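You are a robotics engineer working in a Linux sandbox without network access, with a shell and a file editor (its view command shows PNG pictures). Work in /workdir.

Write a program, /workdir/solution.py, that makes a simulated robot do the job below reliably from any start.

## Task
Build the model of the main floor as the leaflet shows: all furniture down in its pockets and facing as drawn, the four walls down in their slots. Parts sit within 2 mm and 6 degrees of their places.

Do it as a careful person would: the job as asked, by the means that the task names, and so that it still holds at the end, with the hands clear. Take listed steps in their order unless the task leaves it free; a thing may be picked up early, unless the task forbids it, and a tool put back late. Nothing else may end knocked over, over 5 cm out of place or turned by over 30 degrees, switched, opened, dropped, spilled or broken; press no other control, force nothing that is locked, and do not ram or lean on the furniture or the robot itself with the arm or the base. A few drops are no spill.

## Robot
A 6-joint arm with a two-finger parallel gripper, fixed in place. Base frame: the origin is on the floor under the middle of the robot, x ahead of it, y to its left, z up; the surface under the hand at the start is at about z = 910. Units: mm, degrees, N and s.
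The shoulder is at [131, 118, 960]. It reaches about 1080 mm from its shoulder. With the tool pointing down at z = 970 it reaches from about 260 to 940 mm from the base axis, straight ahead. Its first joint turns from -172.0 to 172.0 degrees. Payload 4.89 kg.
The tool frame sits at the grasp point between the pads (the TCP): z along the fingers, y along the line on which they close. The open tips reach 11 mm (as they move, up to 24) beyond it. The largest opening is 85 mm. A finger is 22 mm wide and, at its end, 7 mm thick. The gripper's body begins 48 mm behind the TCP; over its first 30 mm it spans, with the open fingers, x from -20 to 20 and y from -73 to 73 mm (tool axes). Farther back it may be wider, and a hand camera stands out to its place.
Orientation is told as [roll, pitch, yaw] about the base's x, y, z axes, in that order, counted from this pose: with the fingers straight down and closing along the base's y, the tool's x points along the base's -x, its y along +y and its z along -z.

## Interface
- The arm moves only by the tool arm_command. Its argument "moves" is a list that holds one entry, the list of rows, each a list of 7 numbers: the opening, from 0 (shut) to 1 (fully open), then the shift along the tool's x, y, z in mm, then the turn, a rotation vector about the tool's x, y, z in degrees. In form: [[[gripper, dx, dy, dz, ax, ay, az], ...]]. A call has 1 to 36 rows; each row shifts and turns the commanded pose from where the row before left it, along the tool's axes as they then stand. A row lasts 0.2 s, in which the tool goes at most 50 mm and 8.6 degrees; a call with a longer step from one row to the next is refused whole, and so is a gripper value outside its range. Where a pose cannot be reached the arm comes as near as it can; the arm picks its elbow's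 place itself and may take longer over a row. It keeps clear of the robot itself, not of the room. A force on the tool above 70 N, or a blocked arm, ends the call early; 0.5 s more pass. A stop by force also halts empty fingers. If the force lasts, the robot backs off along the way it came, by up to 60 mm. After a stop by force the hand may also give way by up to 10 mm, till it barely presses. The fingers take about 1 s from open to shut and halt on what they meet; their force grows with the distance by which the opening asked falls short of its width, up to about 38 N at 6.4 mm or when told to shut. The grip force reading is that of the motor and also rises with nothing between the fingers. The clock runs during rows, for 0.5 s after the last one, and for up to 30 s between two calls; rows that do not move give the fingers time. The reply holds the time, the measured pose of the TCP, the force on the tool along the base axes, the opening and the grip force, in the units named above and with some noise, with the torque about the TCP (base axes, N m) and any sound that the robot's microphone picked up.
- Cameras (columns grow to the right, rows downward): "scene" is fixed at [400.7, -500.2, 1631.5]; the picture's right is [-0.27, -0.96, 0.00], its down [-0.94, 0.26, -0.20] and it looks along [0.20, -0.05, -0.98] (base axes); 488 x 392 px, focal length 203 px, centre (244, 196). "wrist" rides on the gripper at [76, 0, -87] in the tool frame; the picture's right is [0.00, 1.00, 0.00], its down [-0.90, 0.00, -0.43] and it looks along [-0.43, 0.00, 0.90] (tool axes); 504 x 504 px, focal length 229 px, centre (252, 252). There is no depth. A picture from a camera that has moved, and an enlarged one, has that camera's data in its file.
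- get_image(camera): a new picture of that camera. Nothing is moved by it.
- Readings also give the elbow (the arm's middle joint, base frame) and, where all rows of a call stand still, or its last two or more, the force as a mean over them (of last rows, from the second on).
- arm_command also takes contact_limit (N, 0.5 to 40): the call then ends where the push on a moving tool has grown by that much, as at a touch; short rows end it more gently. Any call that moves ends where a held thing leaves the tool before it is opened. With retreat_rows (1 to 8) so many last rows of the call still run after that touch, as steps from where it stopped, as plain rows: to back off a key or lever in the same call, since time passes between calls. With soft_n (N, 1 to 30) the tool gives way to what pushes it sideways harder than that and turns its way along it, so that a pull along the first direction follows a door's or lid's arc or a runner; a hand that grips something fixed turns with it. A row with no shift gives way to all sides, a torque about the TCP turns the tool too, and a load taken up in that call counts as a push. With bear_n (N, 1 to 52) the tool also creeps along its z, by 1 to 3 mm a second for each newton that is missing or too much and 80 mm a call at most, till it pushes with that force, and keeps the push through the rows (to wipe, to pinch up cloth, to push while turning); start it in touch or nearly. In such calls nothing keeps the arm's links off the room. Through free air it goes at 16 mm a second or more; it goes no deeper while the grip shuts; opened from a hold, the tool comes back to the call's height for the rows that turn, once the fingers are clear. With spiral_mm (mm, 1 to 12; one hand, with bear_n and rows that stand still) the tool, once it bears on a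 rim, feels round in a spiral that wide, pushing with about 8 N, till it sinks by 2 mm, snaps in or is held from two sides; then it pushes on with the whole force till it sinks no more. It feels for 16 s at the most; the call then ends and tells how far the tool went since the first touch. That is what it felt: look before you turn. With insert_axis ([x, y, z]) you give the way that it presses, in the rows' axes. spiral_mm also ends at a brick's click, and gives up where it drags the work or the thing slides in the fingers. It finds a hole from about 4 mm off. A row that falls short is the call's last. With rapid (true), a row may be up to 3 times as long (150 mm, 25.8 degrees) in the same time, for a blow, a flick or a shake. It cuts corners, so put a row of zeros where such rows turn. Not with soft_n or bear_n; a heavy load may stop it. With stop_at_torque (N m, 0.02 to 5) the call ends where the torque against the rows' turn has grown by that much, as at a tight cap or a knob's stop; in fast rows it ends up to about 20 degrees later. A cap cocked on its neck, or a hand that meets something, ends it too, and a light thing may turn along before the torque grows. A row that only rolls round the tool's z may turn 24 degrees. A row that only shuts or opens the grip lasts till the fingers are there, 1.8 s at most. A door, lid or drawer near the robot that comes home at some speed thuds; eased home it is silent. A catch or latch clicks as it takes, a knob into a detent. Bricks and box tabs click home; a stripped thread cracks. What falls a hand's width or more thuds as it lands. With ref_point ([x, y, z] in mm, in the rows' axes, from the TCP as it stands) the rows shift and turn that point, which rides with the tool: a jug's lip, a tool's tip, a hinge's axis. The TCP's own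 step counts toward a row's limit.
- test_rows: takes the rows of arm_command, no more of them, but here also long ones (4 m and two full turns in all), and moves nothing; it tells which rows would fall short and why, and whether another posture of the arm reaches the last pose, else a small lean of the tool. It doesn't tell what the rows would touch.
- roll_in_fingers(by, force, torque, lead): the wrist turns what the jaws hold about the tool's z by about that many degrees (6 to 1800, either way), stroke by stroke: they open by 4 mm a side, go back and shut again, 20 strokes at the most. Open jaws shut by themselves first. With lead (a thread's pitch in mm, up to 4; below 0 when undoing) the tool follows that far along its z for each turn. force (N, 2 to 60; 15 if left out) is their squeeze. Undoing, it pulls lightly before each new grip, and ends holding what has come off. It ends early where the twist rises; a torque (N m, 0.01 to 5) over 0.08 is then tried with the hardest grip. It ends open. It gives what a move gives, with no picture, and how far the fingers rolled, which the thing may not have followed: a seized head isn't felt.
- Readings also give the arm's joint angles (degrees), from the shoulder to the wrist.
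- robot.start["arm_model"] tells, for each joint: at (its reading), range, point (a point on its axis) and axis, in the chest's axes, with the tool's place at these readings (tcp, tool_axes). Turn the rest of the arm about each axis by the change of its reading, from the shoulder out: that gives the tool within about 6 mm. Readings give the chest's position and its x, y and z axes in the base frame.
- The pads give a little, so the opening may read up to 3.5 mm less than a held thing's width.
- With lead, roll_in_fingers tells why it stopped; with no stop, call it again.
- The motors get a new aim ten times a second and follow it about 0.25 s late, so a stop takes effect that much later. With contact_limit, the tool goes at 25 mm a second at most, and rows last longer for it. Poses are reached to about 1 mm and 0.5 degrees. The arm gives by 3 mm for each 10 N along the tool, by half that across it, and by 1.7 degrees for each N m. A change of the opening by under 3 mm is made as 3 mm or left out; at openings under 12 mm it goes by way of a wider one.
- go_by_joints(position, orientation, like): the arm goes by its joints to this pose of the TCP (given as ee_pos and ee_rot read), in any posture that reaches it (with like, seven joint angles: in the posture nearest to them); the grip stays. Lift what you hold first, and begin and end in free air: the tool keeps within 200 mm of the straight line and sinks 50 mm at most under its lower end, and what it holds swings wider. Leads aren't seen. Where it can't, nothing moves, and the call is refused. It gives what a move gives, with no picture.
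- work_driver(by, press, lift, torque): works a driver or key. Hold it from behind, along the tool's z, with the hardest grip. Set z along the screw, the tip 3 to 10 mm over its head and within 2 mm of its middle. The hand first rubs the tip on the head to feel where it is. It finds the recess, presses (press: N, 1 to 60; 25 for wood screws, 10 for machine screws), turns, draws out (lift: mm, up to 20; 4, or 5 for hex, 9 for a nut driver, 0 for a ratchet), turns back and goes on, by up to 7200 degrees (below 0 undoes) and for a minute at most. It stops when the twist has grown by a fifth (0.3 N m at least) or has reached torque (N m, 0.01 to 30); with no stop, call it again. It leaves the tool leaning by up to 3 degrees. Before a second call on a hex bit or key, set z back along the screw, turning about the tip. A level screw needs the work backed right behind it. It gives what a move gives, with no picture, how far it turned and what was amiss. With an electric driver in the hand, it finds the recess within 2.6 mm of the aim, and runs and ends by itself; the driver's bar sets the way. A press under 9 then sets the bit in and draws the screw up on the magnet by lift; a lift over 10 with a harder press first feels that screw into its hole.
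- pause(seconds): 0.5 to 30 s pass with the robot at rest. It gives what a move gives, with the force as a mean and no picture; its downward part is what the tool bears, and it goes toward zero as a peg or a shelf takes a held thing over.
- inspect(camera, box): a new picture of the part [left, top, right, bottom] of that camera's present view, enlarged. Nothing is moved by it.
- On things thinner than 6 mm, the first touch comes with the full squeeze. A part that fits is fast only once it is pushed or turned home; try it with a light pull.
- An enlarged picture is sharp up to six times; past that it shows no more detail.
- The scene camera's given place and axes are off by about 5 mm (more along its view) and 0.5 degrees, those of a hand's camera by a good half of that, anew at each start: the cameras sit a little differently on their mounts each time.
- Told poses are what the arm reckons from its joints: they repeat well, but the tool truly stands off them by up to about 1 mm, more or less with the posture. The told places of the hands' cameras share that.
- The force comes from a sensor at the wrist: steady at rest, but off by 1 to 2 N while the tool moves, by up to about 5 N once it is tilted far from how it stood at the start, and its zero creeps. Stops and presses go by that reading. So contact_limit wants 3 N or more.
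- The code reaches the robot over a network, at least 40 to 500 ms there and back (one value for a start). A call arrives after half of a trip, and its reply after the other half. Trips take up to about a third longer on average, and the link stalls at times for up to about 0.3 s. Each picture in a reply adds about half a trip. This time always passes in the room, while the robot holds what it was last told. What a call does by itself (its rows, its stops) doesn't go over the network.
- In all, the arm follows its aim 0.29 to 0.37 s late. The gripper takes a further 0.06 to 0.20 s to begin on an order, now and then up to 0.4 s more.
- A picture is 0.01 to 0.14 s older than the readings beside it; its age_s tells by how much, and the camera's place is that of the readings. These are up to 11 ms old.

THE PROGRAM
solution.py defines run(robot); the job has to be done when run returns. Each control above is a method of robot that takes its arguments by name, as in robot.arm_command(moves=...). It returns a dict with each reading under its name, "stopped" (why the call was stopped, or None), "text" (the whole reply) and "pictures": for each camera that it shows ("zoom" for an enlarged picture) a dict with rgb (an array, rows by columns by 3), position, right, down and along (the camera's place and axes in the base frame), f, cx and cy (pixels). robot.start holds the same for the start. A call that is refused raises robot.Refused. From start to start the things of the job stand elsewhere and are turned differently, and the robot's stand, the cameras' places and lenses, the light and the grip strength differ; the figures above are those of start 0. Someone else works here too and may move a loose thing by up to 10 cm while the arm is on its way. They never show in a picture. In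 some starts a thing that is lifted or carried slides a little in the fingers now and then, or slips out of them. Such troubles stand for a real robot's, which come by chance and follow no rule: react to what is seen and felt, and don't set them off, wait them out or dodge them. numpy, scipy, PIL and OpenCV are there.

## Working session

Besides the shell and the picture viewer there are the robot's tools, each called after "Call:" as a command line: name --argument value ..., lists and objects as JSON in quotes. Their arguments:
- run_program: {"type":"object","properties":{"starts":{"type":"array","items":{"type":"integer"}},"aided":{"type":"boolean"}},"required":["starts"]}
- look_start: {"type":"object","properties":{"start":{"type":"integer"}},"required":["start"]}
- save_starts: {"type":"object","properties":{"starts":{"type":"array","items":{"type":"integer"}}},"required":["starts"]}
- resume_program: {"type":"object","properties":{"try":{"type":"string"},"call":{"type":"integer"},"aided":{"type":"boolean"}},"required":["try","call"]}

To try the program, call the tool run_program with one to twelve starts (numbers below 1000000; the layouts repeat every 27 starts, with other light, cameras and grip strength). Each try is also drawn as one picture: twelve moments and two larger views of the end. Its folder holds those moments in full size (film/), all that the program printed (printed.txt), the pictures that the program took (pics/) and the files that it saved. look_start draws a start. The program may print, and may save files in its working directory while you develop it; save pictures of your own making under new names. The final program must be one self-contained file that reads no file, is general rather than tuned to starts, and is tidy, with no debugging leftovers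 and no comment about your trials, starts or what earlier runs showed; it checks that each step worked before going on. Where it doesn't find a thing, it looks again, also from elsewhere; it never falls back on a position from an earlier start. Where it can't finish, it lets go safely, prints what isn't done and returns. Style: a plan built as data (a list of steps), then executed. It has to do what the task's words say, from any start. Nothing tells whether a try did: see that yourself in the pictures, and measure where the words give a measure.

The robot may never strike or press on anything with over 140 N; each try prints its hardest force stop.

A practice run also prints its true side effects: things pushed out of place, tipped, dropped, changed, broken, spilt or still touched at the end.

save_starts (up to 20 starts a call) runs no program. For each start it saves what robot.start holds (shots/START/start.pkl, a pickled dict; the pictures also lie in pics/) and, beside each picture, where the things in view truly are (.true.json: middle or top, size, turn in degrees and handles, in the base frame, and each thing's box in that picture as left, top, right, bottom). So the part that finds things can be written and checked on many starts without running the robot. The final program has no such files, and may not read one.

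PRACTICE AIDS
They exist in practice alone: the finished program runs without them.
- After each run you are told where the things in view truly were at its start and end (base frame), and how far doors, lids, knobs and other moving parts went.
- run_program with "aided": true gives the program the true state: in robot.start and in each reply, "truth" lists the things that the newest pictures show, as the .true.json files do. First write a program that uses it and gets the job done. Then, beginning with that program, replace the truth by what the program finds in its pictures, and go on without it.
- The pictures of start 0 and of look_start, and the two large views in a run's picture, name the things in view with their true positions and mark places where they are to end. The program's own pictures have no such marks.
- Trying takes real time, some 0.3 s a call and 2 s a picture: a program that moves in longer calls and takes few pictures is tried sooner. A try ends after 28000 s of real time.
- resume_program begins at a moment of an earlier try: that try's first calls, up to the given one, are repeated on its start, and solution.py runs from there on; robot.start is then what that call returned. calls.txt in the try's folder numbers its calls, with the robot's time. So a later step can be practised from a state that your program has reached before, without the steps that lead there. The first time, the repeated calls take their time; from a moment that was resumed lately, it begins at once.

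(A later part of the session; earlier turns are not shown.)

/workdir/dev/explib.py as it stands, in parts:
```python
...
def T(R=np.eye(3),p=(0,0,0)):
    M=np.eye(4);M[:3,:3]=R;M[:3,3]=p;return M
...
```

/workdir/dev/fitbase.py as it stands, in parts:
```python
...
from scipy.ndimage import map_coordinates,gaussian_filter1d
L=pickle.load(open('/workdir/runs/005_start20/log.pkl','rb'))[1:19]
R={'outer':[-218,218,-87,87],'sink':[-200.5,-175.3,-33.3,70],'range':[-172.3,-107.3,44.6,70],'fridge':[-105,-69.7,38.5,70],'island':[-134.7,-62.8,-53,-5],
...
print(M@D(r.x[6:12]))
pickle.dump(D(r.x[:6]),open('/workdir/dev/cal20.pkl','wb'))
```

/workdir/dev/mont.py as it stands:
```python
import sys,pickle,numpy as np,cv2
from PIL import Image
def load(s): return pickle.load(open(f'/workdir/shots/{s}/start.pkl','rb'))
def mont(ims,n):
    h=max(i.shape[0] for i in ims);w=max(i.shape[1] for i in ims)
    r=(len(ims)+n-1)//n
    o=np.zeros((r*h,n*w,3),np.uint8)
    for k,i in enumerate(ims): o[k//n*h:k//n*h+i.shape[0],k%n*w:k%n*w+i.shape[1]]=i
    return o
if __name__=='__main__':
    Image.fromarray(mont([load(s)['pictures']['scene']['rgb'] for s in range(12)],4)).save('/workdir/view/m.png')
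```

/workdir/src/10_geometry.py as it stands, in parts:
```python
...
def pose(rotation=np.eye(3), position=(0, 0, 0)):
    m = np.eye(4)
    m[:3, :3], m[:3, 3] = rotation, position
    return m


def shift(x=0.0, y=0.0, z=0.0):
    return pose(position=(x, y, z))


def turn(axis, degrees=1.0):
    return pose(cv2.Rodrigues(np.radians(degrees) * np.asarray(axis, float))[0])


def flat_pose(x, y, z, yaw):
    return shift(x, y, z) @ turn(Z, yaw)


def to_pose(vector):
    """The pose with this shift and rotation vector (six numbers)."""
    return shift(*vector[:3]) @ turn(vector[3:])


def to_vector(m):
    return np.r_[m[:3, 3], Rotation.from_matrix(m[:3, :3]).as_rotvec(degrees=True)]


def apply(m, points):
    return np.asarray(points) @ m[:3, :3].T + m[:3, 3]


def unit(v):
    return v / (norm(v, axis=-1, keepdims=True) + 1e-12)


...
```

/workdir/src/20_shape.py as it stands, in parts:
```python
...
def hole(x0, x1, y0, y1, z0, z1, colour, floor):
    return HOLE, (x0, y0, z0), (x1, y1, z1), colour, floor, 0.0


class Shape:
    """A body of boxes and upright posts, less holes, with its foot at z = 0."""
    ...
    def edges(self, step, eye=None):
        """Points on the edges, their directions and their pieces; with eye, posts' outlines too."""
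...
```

View /workdir/view/m.png

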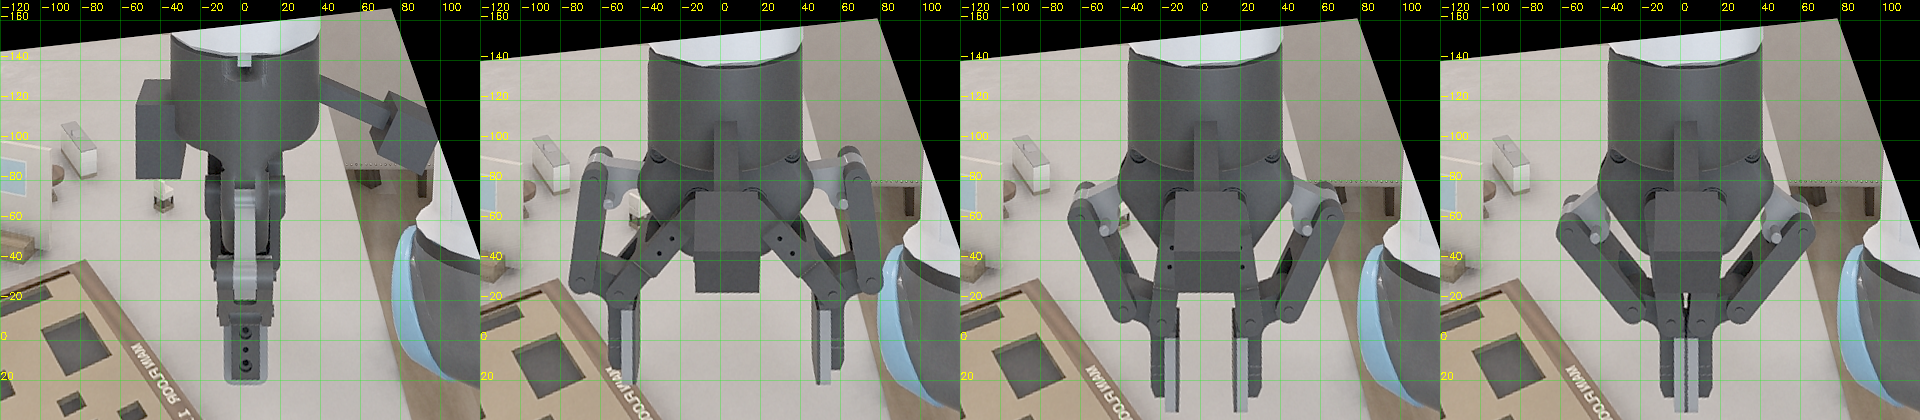

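```bash
cd /workdir; cat > src/40_match.py <<'E'

# ------------------------------------------------- matching models to pictures

HALTON = (np.arange(1, 2001)[:, None] * np.sqrt([2, 3, 5, 7, 11, 13])) % 1 * 2 - 1


class View:
    """A picture, the pose of its camera, and the shapes of the hand that stand in it."""

    def __init__(self, picture, camera, hand=()):
        self.camera, self.hand = camera, list(hand)
        self.f, self.middle = picture["f"], np.array([picture["cx"], picture["cy"]])
        self.rgb = picture["rgb"]
        self.size = np.array(self.rgb.shape[1::-1])
        smooth = cv2.GaussianBlur(self.rgb.astype(np.float32), (0, 0), 0.7)
        self.tone = np.log(smooth + 12)
        self.slopes = [cv2.Sobel(smooth, -1, *d, scale=1 / 8) for d in ((1, 0), (0, 1))]
        relative = np.hypot(*self.slopes) / (smooth + 12)
        self.grain = max(2.5 * np.percentile(norm(relative, axis=2), 35), 0.012)

    @property
    def eye(self):
        return self.camera[:3, 3]

    def project(self, points):
        local = (points - self.eye) @ self.camera[:3, :3]
        depth = np.maximum(local[..., 2], 1.0)
        return self.middle + self.f * local[..., :2] / depth[..., None], depth

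    def rays(self, pixels):
        return np.c_[(pixels - self.middle) / self.f, np.ones(len(pixels))] @ self.camera[:3, :3].T

    def holds(self, pixels, margin=2):
        return ((pixels > margin) & (pixels < self.size - margin)).all(-1)

    def read(self, image, pixels):
        """Values of an image at these places, which may lie between its pixels."""
        flat = (pixels - 0.5).astype(np.float32).reshape(-1, pixels.shape[-2], 2)
        values = cv2.remap(image, flat, None, cv2.INTER_LINEAR, borderMode=cv2.BORDER_REPLICATE)
        return values.reshape(pixels.shape[:-1] + image.shape[2:])

    def cast(self, bodies, pixels):
        """For each pixel: depth, number of the body (-1: none), its face and its colour."""
        rays = self.rays(pixels)
        depth, body = np.full(len(rays), np.inf), np.full(len(rays), -1)
        face, colour = np.zeros(len(rays), int), np.ones((len(rays), 3))
        ways = unit(rays)
        for i, (shape, where) in enumerate(bodies):
            centre = apply(where, shape.centre) - self.eye
            near = np.flatnonzero(centre @ centre - (ways @ centre) ** 2 < shape.radius ** 2)
            if len(near):
                rotation = where[:3, :3]
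                d, f = shape.cast((self.eye - where[:3, 3]) @ rotation, rays[near] @ rotation)
                first = d < depth[near]
                at = near[first]
                depth[at], body[at], face[at] = d[first], i, f[first]
                colour[at] = shape.colours.reshape(-1, 3)[f[first]]
        return depth, body, face, colour


class Outline:
    """The points at which a shape's edges should show in a view, and what the picture has there."""

    def __init__(self, view, shape, where, others=(), step=1.5):
        self.view = view
        points, ways, pieces = shape.edges(step, apply(inv(where), view.eye))
        points, ways = apply(where, points), ways @ where[:3, :3].T
        pixels, depth = view.project(points)
        along = view.project(points + 0.1 * ways)[0] - pixels
        keep = view.holds(pixels, 3) & (norm(along, axis=1) * depth / view.f > 0.02)
        points, ways, pieces, pixels, depth, along = (
            a[keep] for a in (points, ways, pieces, pixels, depth, along))
        across = unit(along) @ [[0, 1], [-1, 0]]
        bodies = [(shape, where), *others, *view.hand]
        probes = pixels + np.array([-0.04, 0.04, -2.0, 2.0])[:, None, None] * across
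        hit, body, face, colour = (a.reshape(4, len(points), *a.shape[1:])
                                   for a in view.cast(bodies, probes.reshape(-1, 2)))
        hit = np.minimum(hit, 1e4)
        label = body * 3 + face % 3 + 1000 * np.nan_to_num(colour).sum(2)
        shows = (hit[:2].min(0) > depth - 0.5) & (abs(hit[:2] - depth).min(0) < 2.5)
        jump = abs(hit[0] - hit[1]) > 2.5
        is_edge = jump | (label[0] != label[1])
        free = (body[:2] == 0).any(0) & (body < len(bodies) - len(view.hand)).all(0)
        keep = shows & is_edge & free
        outward = np.where(hit[0] < hit[1], 1.0, -1.0)
        plane = unit(np.cross(ways, points - view.eye))
        plane *= np.sign((plane @ view.camera[:3, :2] * across).sum(1))[:, None]
        rounding = shape.bevel[pieces] * (abs(plane @ where[:3, :3]).sum(1) - 1) * jump
        self.points = (points - plane * (outward * rounding)[:, None])[keep]
        self.pixels, self.depth = view.project(self.points)
        self.across, self.pieces = across[keep], pieces[keep]
        step_in_tone = np.nan_to_num(np.log(colour[1] / colour[0]).mean(1))[keep]
        self.sign = np.sign(step_in_tone) * (abs(step_in_tone) > 0.5)
        lone = (label[0] == label[2]) & (label[1] == label[3])
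        sharp = jump | (shape.bevel[pieces] == 0)
        self.weight = (np.where(lone, 1.0, 0.15) * np.where(sharp, 1.0, 0.2))[keep]

    def jacobian(self, frame):
        """Pixels by which each point moves across its edge for mm and degrees in a frame."""
        view = self.view
        slant = (self.across * (self.pixels - view.middle)).sum(1) / view.f
        push = np.c_[self.across, -slant] @ view.camera[:3, :3].T @ frame[:3, :3]
        push *= (view.f / self.depth)[:, None]
        return np.c_[push, np.radians(np.cross(apply(inv(frame), self.points), push))]

    def profiles(self, offsets):
        """Slope of the picture across the edge at these offsets, and how clear it is (0 to 1)."""
        view, n = self.view, self.across[:, None]
        at = self.pixels[:, None] + offsets[:, None] * n
        gx, gy = (view.read(s, at) for s in view.slopes)
        normal, sideways = gx * n[..., :1] + gy * n[..., 1:], gy * n[..., :1] - gx * n[..., 1:]
        slope = np.sqrt(np.maximum((normal ** 2).sum(2) - 3 * (sideways ** 2).sum(2), 0))
        slope *= (normal.sum(2) * self.sign[:, None] >= 0) & view.holds(at, 1)
        contrast = (slope / np.exp(view.read(view.tone, at).mean(2))) ** 2
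        return slope, contrast / (contrast + view.grain ** 2)

    def peaks(self, reach):
        """Offset of the nearest clear edge in the picture, and how clear it is."""
        offsets = np.arange(-reach - 0.5, reach + 0.6, 0.5)
        slope, clear = self.profiles(offsets)
        left, top, right = slope[:, :-2], slope[:, 1:-1], slope[:, 2:]
        worth = ((top >= left) & (top > right)) * clear[:, 1:-1]
        best = (worth * top ** 0.3 / (1 + (offsets[1:-1] / reach) ** 2)).argmax(1)
        left, top, right, worth = (a[np.arange(len(best)), best] for a in (left, top, right, worth))
        fine = 0.25 * (right - left) / np.maximum(2 * top - left - right, 1e-6)
        return offsets[best + 1] + np.clip(fine, -0.25, 0.25), worth


@dataclass
class Match:
    """A pose found in pictures: the share of its edges that show, and its information matrix."""
    pose: np.ndarray
    support: float = 0.0
    count: float = 0.0
    information: np.ndarray = field(default_factory=lambda: np.zeros((6, 6)))


def align(views, shape, where, spread, others=(), frame=None, step=1.5, rounds=4, search=True):
    """Fits a pose to the views. It may stray by about spread (mm, degrees) along a frame's axes."""
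    frame = pose(position=apply(where, shape.centre)) if frame is None else frame
    spread = np.asarray(spread, float)
    change = np.zeros(6)

    def moved():
        return frame @ to_pose(change * spread) @ inv(frame) @ where

    def outlines():
        found = [Outline(v, shape, moved(), others, step) for v in views]
        found = [o for o in found if len(o.points)]
        return found, [o.jacobian(frame) * spread for o in found]

    for width in ((1.5, 0.4) if search else ()):
        found, jacobians = outlines()
        change += best_change(found, jacobians, width) if found else 0
    match = Match(where)
    for i in range(rounds):
        found, jacobians = outlines()
        if not found:
            return match
        offset, clear = np.hstack([o.peaks(3.0 if i < rounds / 2 else 2.0) for o in found])
        weight, jacobian = np.hstack([o.weight for o in found]), np.vstack(jacobians)
        more = np.zeros(6)
        for tolerance in (1.5, 1.0, 0.7, 0.6):
            misfit = offset - jacobian @ more
            trust = weight * clear / (1 + (misfit / tolerance) ** 2) ** 2
            information = jacobian.T @ (jacobian * trust[:, None])
            more = np.linalg.solve(information + np.eye(6), jacobian.T @ (trust * offset) - change)
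        change += more
        support = weight @ (clear * np.exp(-(misfit / 1.3) ** 2)) / weight.sum()
        scale = np.maximum(spread, 1e-9)
        match = Match(moved(), support, weight.sum(), information / np.outer(scale, scale))
        if i and abs(jacobian @ more).max() < 0.3:
            break
    return match


def best_change(outlines, jacobians, width):
    """Among changes of up to width spreads, the one that lays most edges on edges of the picture."""
    tables = []
    for outline, jacobian in zip(outlines, jacobians):
        reach = int(min(1.3 * width * norm(jacobian, axis=1).max(), 60)) + 3
        clear = outline.profiles(np.arange(-reach, reach + 1.0))[1]
        clear -= 0.6 * ndimage.uniform_filter1d(clear, 11, axis=1)
        tables.append((clear * outline.weight[:, None], reach, jacobian.astype(np.float32)))
    best = np.zeros(6)
    for zoom, count in ((1.0, 1200), (0.3, 300), (0.1, 200)):
        tries = np.vstack([best, best + zoom * width * HALTON[:count]]).astype(np.float32)
        total = 0
        for clear, reach, jacobian in tables:
            soft = ndimage.gaussian_filter1d(clear, max(0.7, 0.08 * zoom * reach), axis=1)
            at = np.clip(jacobian @ tries.T + (reach + 0.5), 0, 2 * reach).astype(int)
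            total = total + np.take_along_axis(soft, at, 1).sum(0)
        best = tries[np.argmax(total)].astype(float)
    return best

E
cat > src/30_models.py <<'E'

# Colours are ratios to the table top's red, green and blue. Metal mirrors what is around it.
METAL = (np.nan,) * 3
WOOD, WOOD_TOP = (0.60, 0.50, 0.35), (0.85, 0.70, 0.47)
WALNUT, WALNUT_SIDE = (0.68, 0.54, 0.44), (0.50, 0.38, 0.30)
FLOOR, FLOOR_SIDE, RUG = (0.98, 0.87, 0.63), (0.48, 0.42, 0.32), (1.08, 1.06, 1.04)
FELT, SLOT, BLACK = (0.32, 0.33, 0.33), (0.16, 0.14, 0.12), (0.18, 0.19, 0.19)
CREAM, CREAM_TOP, STONE = (1.05, 1.03, 0.96), (1.28, 1.26, 1.18), (0.85, 0.87, 0.89)
CLOTH, CLOTH_TOP = (0.26, 0.29, 0.29), (0.34, 0.37, 0.36)
GLASS, AMBER, WHITE = (0.85, 1.10, 1.30), (1.25, 1.03, 0.58), (1.25, 1.28, 1.28)
E
cat > dev/basem.py <<'E'
POCK={'sink':[-201.1,-175.9,-33.0,70.2],'range':[-173,-107.8,45,70.2],'fridge':[-105.3,-70.1,39,70.2],'island':[-136.5,-63.3,-52.3,-5.1],
'cW':[-41.8,-20.6,-8.4,10.8],'cE':[37.2,58.4,-8.4,10.8],'cN':[-1.3,17.9,30.8,52],'cS':[-1.3,17.9,-49.4,-28.2],'table':[-3.1,20,-10.3,12.8],'lamp':[52.6,71.8,46.2,65.4],
'sofaA':[77.9,201.1,33,70.2],'sofaB':[165.9,201.1,-23,70.2],'coffee':[101,136.2,-11.5,9.7],
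'sW':[-210.4,-203.3,-63.1,70.1],'sE':[203.3,210.4,-63.1,70.1],'sN1':[-201.1,-63.8,72.4,79.5],'sN2':[-58.1,201.1,72.4,79.5]}
def base_shape():
    return Shape(box(-218,218,-87,87,0,20,WALNUT_SIDE,WALNUT),box(-202,202,-65,71.5,19.9,20.02,FLOOR),box(68.4,190.6,-40.8,29.2,19.9,20.04,RUG),
      *[hole(*v,6 if k[0]=='s' and k[1] in 'WEN' else 15,21,*((SLOT,SLOT) if k[0]=='s' and k[1] in 'WEN' else (FLOOR_SIDE,FELT))) for k,v in POCK.items()])
E
cat > dev/lib.py <<'E'
import glob,pickle,sys,time,json
from PIL import Image
sys.path.insert(0,'/workdir/dev')
from mont import mont
import numpy as np
np.set_printoptions(suppress=True,linewidth=170,precision=2)
_src=''.join(open(f).read() for f in sorted(glob.glob('/workdir/src/*.py')))
open('/tmp/_sol.py','w').write(_src)
exec(compile(_src,'/tmp/_sol.py','exec'))
def told(p):
    R=np.c_[p['right'],p['down'],p['along']];u,_,vt=np.linalg.svd(R);return pose(u@vt,p['position'])
def save(ims,n=4,name='m'): Image.fromarray(mont(ims,n)).save(f'/workdir/view/{name}.png')
def overlay(view,shape,where,others=(),k=1,step=1.,im=None,gain=1.):
    if im is None: im=cv2.resize((view.rgb*gain).clip(0,255).astype(np.uint8),None,fx=k,fy=k,interpolation=cv2.INTER_CUBIC)
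    o=Outline(view,shape,where,others,step)
    if not len(o.points): return im
    off,cl=o.peaks(2.)
    for p,d,c in zip(o.pixels,off,cl):
        cv2.circle(im,tuple(((p*k-.5)*16).astype(int)),12,(0,255,0) if c>.4 and abs(d)<1 else (255,0,0),-1,cv2.LINE_AA,4)
    return im
E
cat > dev/dims.py <<'E'
exec(open('/workdir/dev/lib.py').read())
def face_offsets(views,shape,wheres,reach=3.,show=True,names=None):
    """least-squares moves of each box face that best explain the edge offsets"""
    A=[];b=[];w=[];n=len(shape.lo)
    for v,W in zip(views,wheres):
        o=Outline(v,shape,W,(),.7)
        if not len(o.points): continue
        off,cl=o.peaks(reach);J=o.jacobian(W)[:,:3];P=apply(inv(W),o.points)
        a=np.zeros((len(P),n,2,3));r=np.arange(len(P))
        for s,lim in enumerate((shape.lo,shape.hi)):
            a[r,o.pieces,s]=J*(abs(P-lim[o.pieces])<.01+shape.bevel[o.pieces,None]*.5)
        for i in np.flatnonzero(shape.kind==POST):
            m=o.pieces==i;c=(shape.lo[i]+shape.hi[i])/2;u=unit(P[m,:2]-c[:2]);jr=(J[m,:2]*u).sum(1)
            a[m,i,0,:2]=J[m,:2]/2-jr[:,None]/4;a[m,i,1,:2]=J[m,:2]/2+jr[:,None]/4
        A.append(a.reshape(len(P),-1));b.append(off);w.append(cl*o.weight)
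    A=np.vstack(A);b=np.hstack(b);w=np.hstack(w);x=np.zeros(n*6)
    for tol in (3,2,1.5,1,.7,.7):
        t=w/(1+((b-A@x)/tol)**2)**2;H=A.T@(A*t[:,None]);x=np.linalg.solve(H+np.eye(n*6)*2,A.T@(t*b))
    sd=np.sqrt(np.diag(inv(H+np.eye(n*6)*2)))
    return x.reshape(n,2,3),sd.reshape(n,2,3)
def report(shape,sd,names=None):
    for i in range(len(shape.lo)):
        print(i,names[i] if names else '',' '.join(f"{v[k]:7.2f}{'?' if sd[i,s,k]>.25 else ' '}" for k in range(3) for s,v in enumerate((shape.lo[i],shape.hi[i]))),'| c',((shape.lo[i]+shape.hi[i])/2)[:2],'sz',shape.hi[i]-shape.lo[i])
def calib(L,B,M0,show=True):
    ms=[]
    for p in L:
        v=View(p,told(p));m=align([v],B,M0,[4,4,.01,.001,.001,.8],step=2.5,frame=M0@shift(0,0,20))
        c=apply(inv(m.pose),v.eye+v.rays(np.array([[252,252.]]))[0]*1);fr=m.pose@shift(0,0,20)
        m=align([v],B,m.pose,[2,2,3,.5,.5,.3],frame=fr,search=False,rounds=8)
        m=align([v],B,m.pose,[2,2,3,.5,.5,.3],frame=m.pose@shift(0,0,20),search=False,rounds=8);ms.append(m)
    def res(x,show=False):
        out=[x[:3]/3,x[3:6]/.3];Mb=M0@shift(*x[6:9])@turn(Z,x[9])
        for p,m in zip(L,ms):
            C=told(p);e=to_vector(inv(C@to_pose(x[:6])@inv(C)@m.pose@shift(0,0,20))@Mb@shift(0,0,20))
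            S=inv(m.information+np.eye(6)*1e-3)+np.diag([.4,.4,.4,.05,.05,.05])**2
            out.append(np.linalg.solve(np.linalg.cholesky(S),e))
            if show: print(round(m.support,2),e,np.sqrt(np.diag(inv(m.information))))
        return np.hstack(out)
    r=least_squares(res,np.zeros(10),loss='soft_l1');res(r.x,show);print('cal',r.x,np.sqrt(np.diag(inv(r.jac.T@r.jac))))
    return to_pose(r.x[:6]),ms
if __name__=='__main__':
    exec(open('/workdir/dev/basem.py').read())
    B=base_shape()
    L=pickle.load(open('/workdir/runs/005_start20/log.pkl','rb'))[1:19]
    M0=flat_pose(668,26,910,-90.7)
    t=time.time();C,ms=calib(L,B,M0,False);print(time.time()-t)
    vs=[View(p,told(p)) for p in L[6:]];Ws=[m.pose for m in ms[6:]]
    for it in range(5):
        x,sd=face_offsets(vs,B,Ws);x[:,1,2]=0;B.lo+=x[:,0];B.hi+=x[:,1];B._edges={}
        Ws=[align([v],B,W,[1,1,1,.2,.2,.2],search=False).pose for v,W in zip(vs,Ws)]
    report(B,sd,['outer','floor','rug']+list(POCK))
    C,ms=calib(L,B,M0);pickle.dump(C,open('/workdir/dev/cal20.pkl','wb'))
    C,ms=calib(pickle.load(open('/workdir/runs/006_start3/log.pkl','rb'))[1:10],B,flat_pose(535,-25,910,-124));pickle.dump(C,open('/workdir/dev/cal3.pkl','wb'))
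E
python3 dev/dims.py
```

```text
cal [ 0.85 -0.49  0.19  0.18  0.01 -0.25 -3.53  0.9   0.92  0.02] [0.43 1.38 2.73 0.07 0.08 0.12 0.25 0.48 3.03 0.12]
10.109635591506958
0 outer -217.97   217.64   -87.01    86.99    -2.11?   20.00  | c [-0.16 -0.01] sz [435.61 174.    22.11]
1 floor -201.97   202.01   -64.97    71.57    19.90?   20.02? | c [0.02 3.3 ] sz [403.98 136.54   0.12]
2 rug   68.39   190.67   -40.81    29.20    19.90?   20.04? | c [129.53  -5.8 ] sz [122.28  70.01   0.14]
3 sink -200.74  -175.89   -33.00?   70.74    17.95    21.00? | c [-188.31   18.87] sz [ 24.85 103.74   3.05]
4 range -172.50  -108.24    45.01?   70.04    16.03    21.00? | c [-140.37   57.52] sz [64.26 25.04  4.97]
5 fridge -105.00   -70.10?   38.78?   70.10    15.67    21.00? | c [-87.55  54.44] sz [34.9  31.31  5.33]
6 island -136.63?  -63.08?  -52.43    -5.04    14.82    21.00? | c [-99.85 -28.74] sz [73.55 47.39  6.18]
7 cW  -41.78   -20.71    -8.12    10.79    15.60?   21.00? | c [-31.24   1.33] sz [21.07 18.9   5.4 ]
8 cE   37.82    58.65    -8.23    11.12?   14.64?   21.00? | c [48.24  1.45] sz [20.84 19.35  6.36]
9 cN   -1.91    17.90?   30.69    51.65?   16.20?   21.00? | c [ 7.99 41.17] sz [19.81 20.95  4.8 ]
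10 cS   -1.25    17.90?  -49.24   -29.09    14.97?   21.00? | c [  8.33 -39.16] sz [19.15 20.15  6.03]
11 table   -3.21    19.94?  -10.28    12.75    15.71?   21.00? | c [8.36 1.23] sz [23.15 23.03  5.29]
12 lamp   52.00    72.18    46.21?   64.97?   16.02?   21.00? | c [62.09 55.59] sz [20.18 18.76  4.98]
13 sofaA   77.93   201.07    32.74    70.23    15.30    21.00? | c [139.5   51.49] sz [123.14  37.49   5.7 ]
14 sofaB  166.23   201.01   -22.97?   70.51?   16.26?   21.00? | c [183.62  23.77] sz [34.78 93.49  4.74]
15 coffee  100.93   136.63?  -11.16     9.07    16.18    21.00? | c [118.78  -1.05] sz [35.7  20.22  4.82]
16 sW -210.10  -203.30?  -63.26    69.48     7.63?   21.00? | c [-206.7     3.11] sz [  6.8  132.74  13.37]
17 sE  203.30   210.52   -63.97    70.61     5.35?   21.00? | c [206.91   3.32] sz [  7.22 134.58  15.65]
18 sN1 -200.45   -63.80?   72.40?   79.59     5.24?   21.00? | c [-132.13   75.99] sz [136.65   7.19  15.76]
19 sN2  -59.17   201.56    72.40?   79.50     6.00?   21.00? | c [71.19 75.95] sz [260.74   7.1   15.  ]
0.67 [-0.27  2.98  1.16  0.05  1.89 -0.05] [0.12 0.04 0.13 0.16 0.06 0.02]
0.8 [-4.31  3.   -5.56 -0.9   0.04 -0.01] [0.1  0.06 0.14 0.19 0.06 0.02]
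0.81 [ 0.4  -2.02 -5.39 -0.88  0.12 -0.02] [0.1  0.06 0.13 0.19 0.06 0.02]
0.64 [ 0.34  2.84  1.29  0.58  0.12 -0.07] [0.21 0.1  0.14 0.12 0.11 0.05]
0.68 [ 0.83 -0.26  0.46  1.1   0.48 -0.28] [0.2  0.1  0.16 0.11 0.09 0.04]
0.57 [-3.87  0.41 -0.54 -1.58  0.2   0.07] [0.26 0.06 0.12 0.08 0.08 0.03]
0.68 [ 2.25  4.52  6.12 -0.04 -0.31  0.05] [0.12 0.19 0.65 0.29 0.2  0.05]
0.67 [ 1.9  -1.47  5.24  1.46 -0.42 -0.17] [0.14 0.17 0.85 0.18 0.26 0.05]
0.85 [-0.53  2.56 -2.61  1.06 -0.11  0.03] [0.1  0.05 0.38 0.25 0.22 0.03]
0.67 [ 0.89 -0.25  2.83  1.39  0.04  0.06] [0.16 0.08 0.42 0.17 0.35 0.06]
0.8 [ 0.13  2.87 -3.06  0.77 -0.03 -0.  ] [0.04 0.05 0.28 0.25 0.2  0.03]
0.69 [-0.56 -0.56  5.3   1.1   0.26  0.07] [0.05 0.08 0.42 0.17 0.28 0.05]
0.82 [-1.34  2.77 -5.21  0.72 -0.82  0.13] [0.08 0.09 0.51 0.2  0.18 0.03]
0.57 [-2.15 -0.26  2.37 -0.19 -0.02  0.07] [0.1  0.12 0.69 0.33 0.18 0.05]
0.71 [ 2.07 -1.44  0.37 -0.23  0.21  0.19] [0.19 0.17 0.42 0.1  0.1  0.06]
0.77 [ 0.61 -1.28  0.79 -0.37  0.12  0.14] [0.18 0.33 0.72 0.23 0.09 0.07]
0.72 [ 0.89 -1.18  0.39 -0.27 -0.31 -0.21] [0.13 0.18 0.33 0.12 0.13 0.1 ]
0.64 [ 0.64 -2.9   0.12  1.29 -0.2  -0.12] [0.05 0.19 0.32 0.11 0.05 0.04]
cal [ 0.65 -0.44  0.32  0.21  0.08 -0.36 -3.6   0.81  0.37  0.17] [0.52 1.35 2.74 0.06 0.09 0.14 0.3  0.32 3.05 0.15]
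0.8 [-0.1   0.18  0.13  0.01 -0.05 -0.  ] [0.1  0.03 0.14 0.12 0.05 0.01]
0.89 [ 0.23  0.06 -0.4  -0.99  0.13 -0.06] [0.09 0.04 0.13 0.14 0.05 0.01]
0.88 [ 0.44 -0.5  -0.12  0.14  0.02  0.02] [0.1  0.04 0.14 0.13 0.05 0.02]
0.8 [ 0.38 -0.04  1.82  0.27 -0.03  0.02] [0.12 0.05 0.21 0.13 0.06 0.02]
0.78 [-0.05 -0.23 -0.19 -0.93 -0.   -0.05] [0.16 0.05 0.15 0.16 0.05 0.02]
0.65 [-0.58  0.29 -0.19 -0.02 -0.01  0.03] [0.1  0.05 0.15 0.07 0.04 0.02]
0.66 [-0.17 -0.33  0.61 -0.27 -0.2  -0.11] [0.14 0.16 0.25 0.09 0.05 0.03]
0.64 [ 0.09  0.31 -0.88 -1.68  0.11 -0.  ] [0.2  0.06 0.18 0.09 0.04 0.02]
0.8 [-0.26 -0.03  0.44 -0.55 -0.01 -0.02] [0.11 0.05 0.08 0.12 0.04 0.01]
cal [-0.41  1.88 -2.72  0.15 -0.27  0.15 -1.5   0.59  2.1  -0.48] [0.4  0.5  0.8  0.03 0.08 0.14 0.2  0.17 0.92 0.16]
```

```bash
cd /workdir; cat > /tmp/a.py <<'E'
exec(open('/workdir/dev/dims.py').read().split("if __name__")[0])
exec(open('/workdir/dev/basem.py').read())
B=base_shape()
L=pickle.load(open('/workdir/runs/005_start20/log.pkl','rb'))[1:19]
M0=flat_pose(668,26,910,-90.7)
ims=[]
for i in (1,6,14):
    p=L[i];v=View(p,told(p));m=align([v],B,M0,[4,4,.01,.001,.001,.8],step=2.5,frame=M0@shift(0,0,20))
    print(m.support,to_vector(inv(M0)@m.pose),v.grain)
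    ims.append(overlay(v,B,m.pose,k=1.3,step=2,gain=1.4))
save(ims,3)
E
python3 /tmp/a.py
```

```text
0.5209943039047976 [-6.6  -2.88  0.   -0.   -0.   -0.12] 0.024296734
0.6007771926251297 [-4.58 -2.51 -0.    0.   -0.   -0.16] 0.025043795
0.452355365414324 [-5.73  2.59  0.    0.    0.   -0.73] 0.025899135
```

View /workdir/view/m.png

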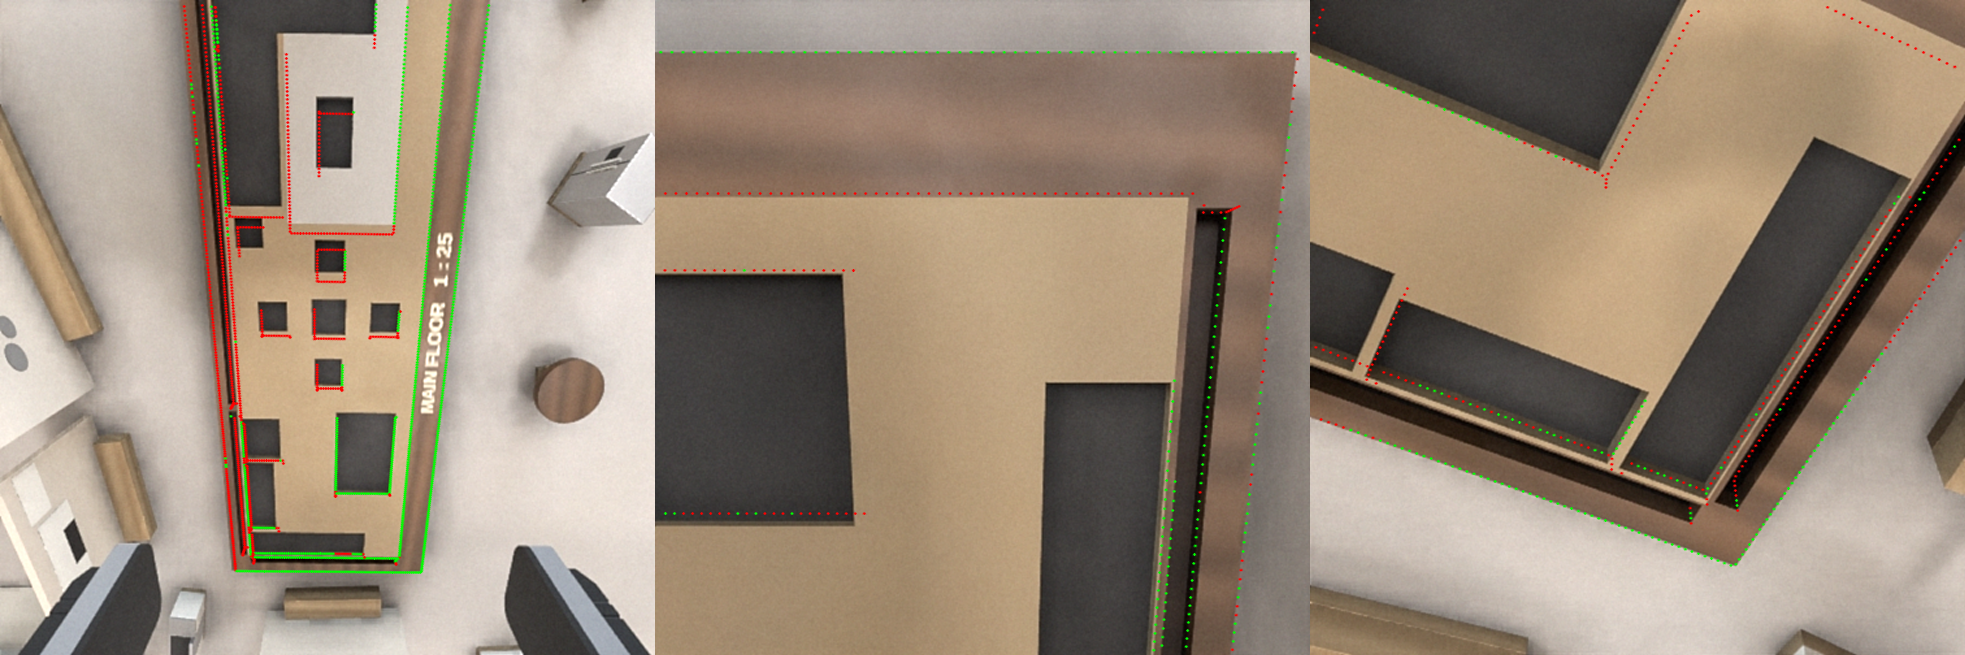

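```bash
cd /workdir; sed -i 's/19.9,20.02,/20,20.002,/; s/19.9,20.04,/20,20.004,/; s/else 15,21,/else 15,20.006,/' dev/basem.py; sed -i 's/np.array(\[-0.04, 0.04,/np.array([-0.1, 0.1,/' src/40_match.py; sed -i 's/x\[:,1,2\]=0;/x[:,1,2]=0;x[:3,0,2]=0;/' dev/dims.py; python3 dev/dims.py
```

```text
cal [-1.67  0.66  0.22  0.09  0.03 -0.18 -1.43 -0.11  3.78 -0.03] [0.27 1.33 2.73 0.05 0.04 0.07 0.18 0.19 3.03 0.07]
10.763464212417603
0 outer -219.15   219.18   -87.02    88.68     0.00?   20.00  | c [0.02 0.83] sz [438.33 175.7   20.  ]
1 floor -201.73   201.87   -64.83    71.80    20.00?   20.00? | c [0.07 3.49] sz [403.6  136.64   0.  ]
2 rug   68.30   190.70   -40.74    28.88    20.00?   20.00? | c [129.5   -5.93] sz [122.4   69.62   0.  ]
3 sink -201.20  -175.98   -32.91    70.61    13.72    20.01  | c [-188.59   18.85] sz [ 25.22 103.53   6.28]
4 range -172.48  -107.87    44.57    70.09    14.15    20.01  | c [-140.18   57.33] sz [64.61 25.52  5.86]
5 fridge -105.42   -69.76    38.49    70.08    14.11    20.01  | c [-87.59  54.28] sz [35.65 31.58  5.89]
6 island -136.61   -63.24   -52.11    -5.31    16.17    20.01  | c [-99.92 -28.71] sz [73.37 46.81  3.83]
7 cW  -41.79   -20.58    -8.52    10.78    14.06    20.01  | c [-31.18   1.13] sz [21.21 19.3   5.95]
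8 cE   37.26    58.53    -8.80    10.86    14.11    20.01  | c [47.9   1.03] sz [21.27 19.67  5.89]
9 cN   -1.08    17.64    30.48    51.72    14.14    20.01  | c [ 8.28 41.1 ] sz [18.72 21.25  5.87]
10 cS   -1.35    18.18   -49.15   -28.17    15.13    20.01  | c [  8.42 -38.66] sz [19.52 20.98  4.87]
11 table   -3.17    19.71   -10.76    12.90    14.05    20.01  | c [8.27 1.07] sz [22.88 23.66  5.96]
12 lamp   52.58    71.75    45.80    64.97    14.18    20.01  | c [62.17 55.38] sz [19.18 19.16  5.83]
13 sofaA   78.10   201.13    32.50    70.07    14.17    20.01  | c [139.61  51.28] sz [123.03  37.57   5.84]
14 sofaB  165.97   201.15   -22.82    70.01?   14.30    20.01  | c [183.56  23.59] sz [35.18 92.83  5.7 ]
15 coffee  100.58   136.33   -11.87     9.83    14.06    20.01  | c [118.45  -1.02] sz [35.75 21.69  5.94]
16 sW -210.16  -203.45   -63.05    70.11     7.32    20.01  | c [-206.81    3.53] sz [  6.71 133.16  12.68]
17 sE  203.52   210.21   -63.67    69.94     8.11    20.01  | c [206.87   3.13] sz [  6.69 133.61  11.89]
18 sN1 -200.95   -63.73    72.36    79.17     8.52    20.01  | c [-132.34   75.76] sz [137.22   6.81  11.49]
19 sN2  -58.34   201.05    72.39    79.17     8.50    20.01  | c [71.36 75.78] sz [259.39   6.78  11.5 ]
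0.73 [ 0.05  0.06 -1.1   0.5   0.08  0.  ] [0.08 0.03 0.09 0.1  0.04 0.01]
0.77 [-0.37 -0.   -0.46  0.02 -0.32 -0.01] [0.08 0.05 0.12 0.14 0.04 0.02]
0.81 [ 0.29 -0.33 -0.76  0.37  0.24  0.01] [0.06 0.04 0.1  0.13 0.04 0.02]
0.76 [-0.15  0.11 -1.4  -0.   -0.24  0.01] [0.06 0.04 0.08 0.06 0.04 0.02]
0.8 [-0.14  0.   -1.34  0.25  0.04  0.01] [0.07 0.04 0.07 0.06 0.03 0.02]
0.66 [-0.15 -0.11 -1.72  0.01  0.05  0.02] [0.09 0.05 0.06 0.05 0.03 0.02]
0.85 [-0.79  0.7  -0.95 -0.12  0.11 -0.03] [0.04 0.08 0.44 0.18 0.15 0.03]
0.75 [-0.46  0.1   4.19  0.08 -0.8  -0.05] [0.04 0.07 0.4  0.15 0.13 0.03]
0.75 [ 0.05  0.47  0.09  0.52  0.83 -0.11] [0.04 0.04 0.19 0.23 0.15 0.02]
0.76 [ 0.05  0.4   2.48 -0.1   0.35  0.05] [0.05 0.03 0.23 0.15 0.16 0.02]
0.79 [-0.09  0.48 -0.38  0.01  0.17 -0.03] [0.04 0.03 0.17 0.18 0.13 0.02]
0.78 [-0.24  0.06  2.61 -0.18  0.18  0.03] [0.03 0.03 0.21 0.13 0.14 0.02]
0.84 [-0.04  0.08 -1.71  0.35 -0.61  0.1 ] [0.04 0.07 0.38 0.15 0.14 0.02]
0.78 [ 0.01  0.09  2.58 -0.15  0.18  0.02] [0.06 0.07 0.4  0.15 0.15 0.03]
0.75 [ 0.51 -4.37  2.89  0.43 -0.28 -0.24] [0.07 0.15 0.31 0.06 0.07 0.03]
0.69 [ 1.09 -2.81  1.45  0.2   0.07  0.18] [0.09 0.16 0.3  0.1  0.06 0.04]
0.69 [ 0.56 -3.03  1.4  -0.04 -0.08  0.01] [0.06 0.12 0.22 0.07 0.06 0.04]
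0.76 [ 0.56 -2.04 -0.47  0.39 -0.18 -0.07] [0.03 0.11 0.18 0.06 0.05 0.03]
cal [-1.1   0.21 -0.03 -0.02 -0.07 -0.24 -1.5  -0.17  3.79 -0.01] [0.27 1.31 2.7  0.04 0.05 0.06 0.16 0.15 3.   0.07]
0.75 [-0.    0.06  0.49  0.1  -0.07 -0.01] [0.06 0.03 0.07 0.09 0.04 0.01]
0.77 [ 0.41 -0.38 -1.2  -0.11  0.35 -0.14] [0.06 0.04 0.09 0.09 0.04 0.01]
0.82 [ 0.09 -0.29  0.4   0.    0.04  0.02] [0.06 0.03 0.08 0.1  0.04 0.01]
0.79 [ 0.1   0.09  0.01 -0.34 -0.08  0.  ] [0.06 0.04 0.1  0.07 0.04 0.02]
0.75 [-0.32 -0.04  0.21 -0.14 -0.03  0.  ] [0.06 0.05 0.09 0.1  0.03 0.02]
0.71 [-0.13  0.34 -0.78  0.09 -0.07 -0.  ] [0.06 0.04 0.08 0.05 0.03 0.02]
0.81 [-0.29 -0.02 -1.03  0.03 -0.06  0.03] [0.07 0.08 0.11 0.05 0.03 0.02]
0.77 [-0.1   0.13  0.04 -0.17 -0.09  0.01] [0.1  0.05 0.11 0.06 0.02 0.02]
0.78 [ 0.25  0.05  0.08 -0.02  0.1  -0.  ] [0.07 0.04 0.06 0.08 0.03 0.01]
cal [ 0.25  0.9  -2.7   0.01 -0.38  0.08 -1.33  0.36  0.49 -0.44] [0.41 0.47 0.67 0.04 0.08 0.13 0.17 0.15 0.76 0.14]
```

```bash
cd /workdir; cat > /tmp/a.py <<'E'
exec(open('/workdir/dev/dims.py').read().split("if __name__")[0])
exec(open('/workdir/dev/basem.py').read())
B=base_shape()
L=pickle.load(open('/workdir/runs/005_start20/log.pkl','rb'))[1:19]
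M0=flat_pose(668,26,910,-90.7)
ims=[]
for i in (6,7,14):
    p=L[i];v=View(p,told(p));m=align([v],B,M0,[4,4,.01,.001,.001,.8],step=2.5,frame=M0@shift(0,0,20))
    print(m.support,to_vector(inv(M0)@m.pose),v.grain,p['age_s'])
    m=align([v],B,m.pose,[2,2,3,.5,.5,.3],frame=m.pose@shift(0,0,20),search=False,rounds=8)
    print(m.support,to_vector(inv(M0)@m.pose),v.grain)
    ims.append(overlay(v,B,m.pose,k=1.3,step=2,gain=1.4))
save(ims,3)
np.set_printoptions(linewidth=200)
print(L[9]['rgb'][300,225:245,1] if 0 else '', L[8]['rgb'][300,285:305,1], L[8]['rgb'][205:225,400,1],L[8]['rgb'][35:55,400,1])
for p in L: print(p['position'],(p['tool']@[76,0,-87,1])[:3]-p['position'],p['age_s'])
E
python3 /tmp/a.py
```

```text
0.4935878748969633 [-2.95 -2.49  0.    0.    0.   -0.16] 0.025043795 0.043
0.7394280561650314 [-2.43 -1.78  3.64 -0.85  0.08 -0.15] 0.025043795
0.5327737088170943 [-3.36 -1.07  0.    0.    0.   -0.21] 0.025832288 0.045
0.5994500773675503 [-3.39 -1.08 -1.42  0.32  0.87 -0.17] 0.025832288
0.5343583071541774 [-3.83  2.72  0.    0.    0.   -0.22] 0.025899135 0.047
0.5588857508606733 [-3.89  3.81 -1.36 -0.41  0.45  0.02] 0.025899135
 [128 130 130 129 128 127 129 133 130  86  49  49  50  51  50  52  55  56  55  53] [132 132 132 131 129 129 129 131 138 133  85  36  31  34  36  41  44  45  47  51] [121 118 116 115 117 118 117 117 117 106  89  86  87  88  87  88  87  87  89  88]
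[ 605.5   25.3 1287.2] [ 0.25 -0.33 -0.67] 0.049
[ 668.3  -37.  1287. ] [-0.07  0.1  -0.9 ] 0.026
[ 667.    90.8 1286.7] [-0.32 -0.55 -0.83] 0.043
[ 780.   -39.2 1287.1] [-0.48  0.12 -0.77] 0.041
[ 764.9   82.4 1240.1] [-0.2  -0.52 -0.93] 0.052
[ 519.5   27.2 1186.4] [ 0.09 -0.29 -0.57] 0.051
[ 625.3  191.7 1156.8] [ 0.02 -0.44 -0.74] 0.043
[ 716.5  191.1 1158. ] [-0.07 -0.67 -0.6 ] 0.045
[ 623.9   81.7 1157. ] [-0.04  0.02 -0.73] 0.023
[ 713.6   80.6 1157.9] [ 0.16 -0.33 -0.57] 0.049
[ 622.3  -28.5 1157.5] [-0.09 -0.43 -0.57] 0.027
[ 712.6  -29.5 1157.4] [-0.04  0.06 -0.57] 0.029
[ 618.7 -137.7 1157.7] [-0.29 -0.2  -0.67] 0.051
[ 711.2 -138.5 1157.3] [ 0.13 -0.21 -1.04] 0.026
[ 554.7  124.3 1159. ] [-0.21  0.05 -0.67] 0.047
[ 554.1   15.8 1157.8] [ 0.06 -0.39 -1.1 ] 0.029
[ 552.1  -94.1 1158. ] [-0.01  0.   -0.83] 0.031
[ 549.2 -204.3 1157.4] [-0.01 -0.4  -0.83] 0.032
```

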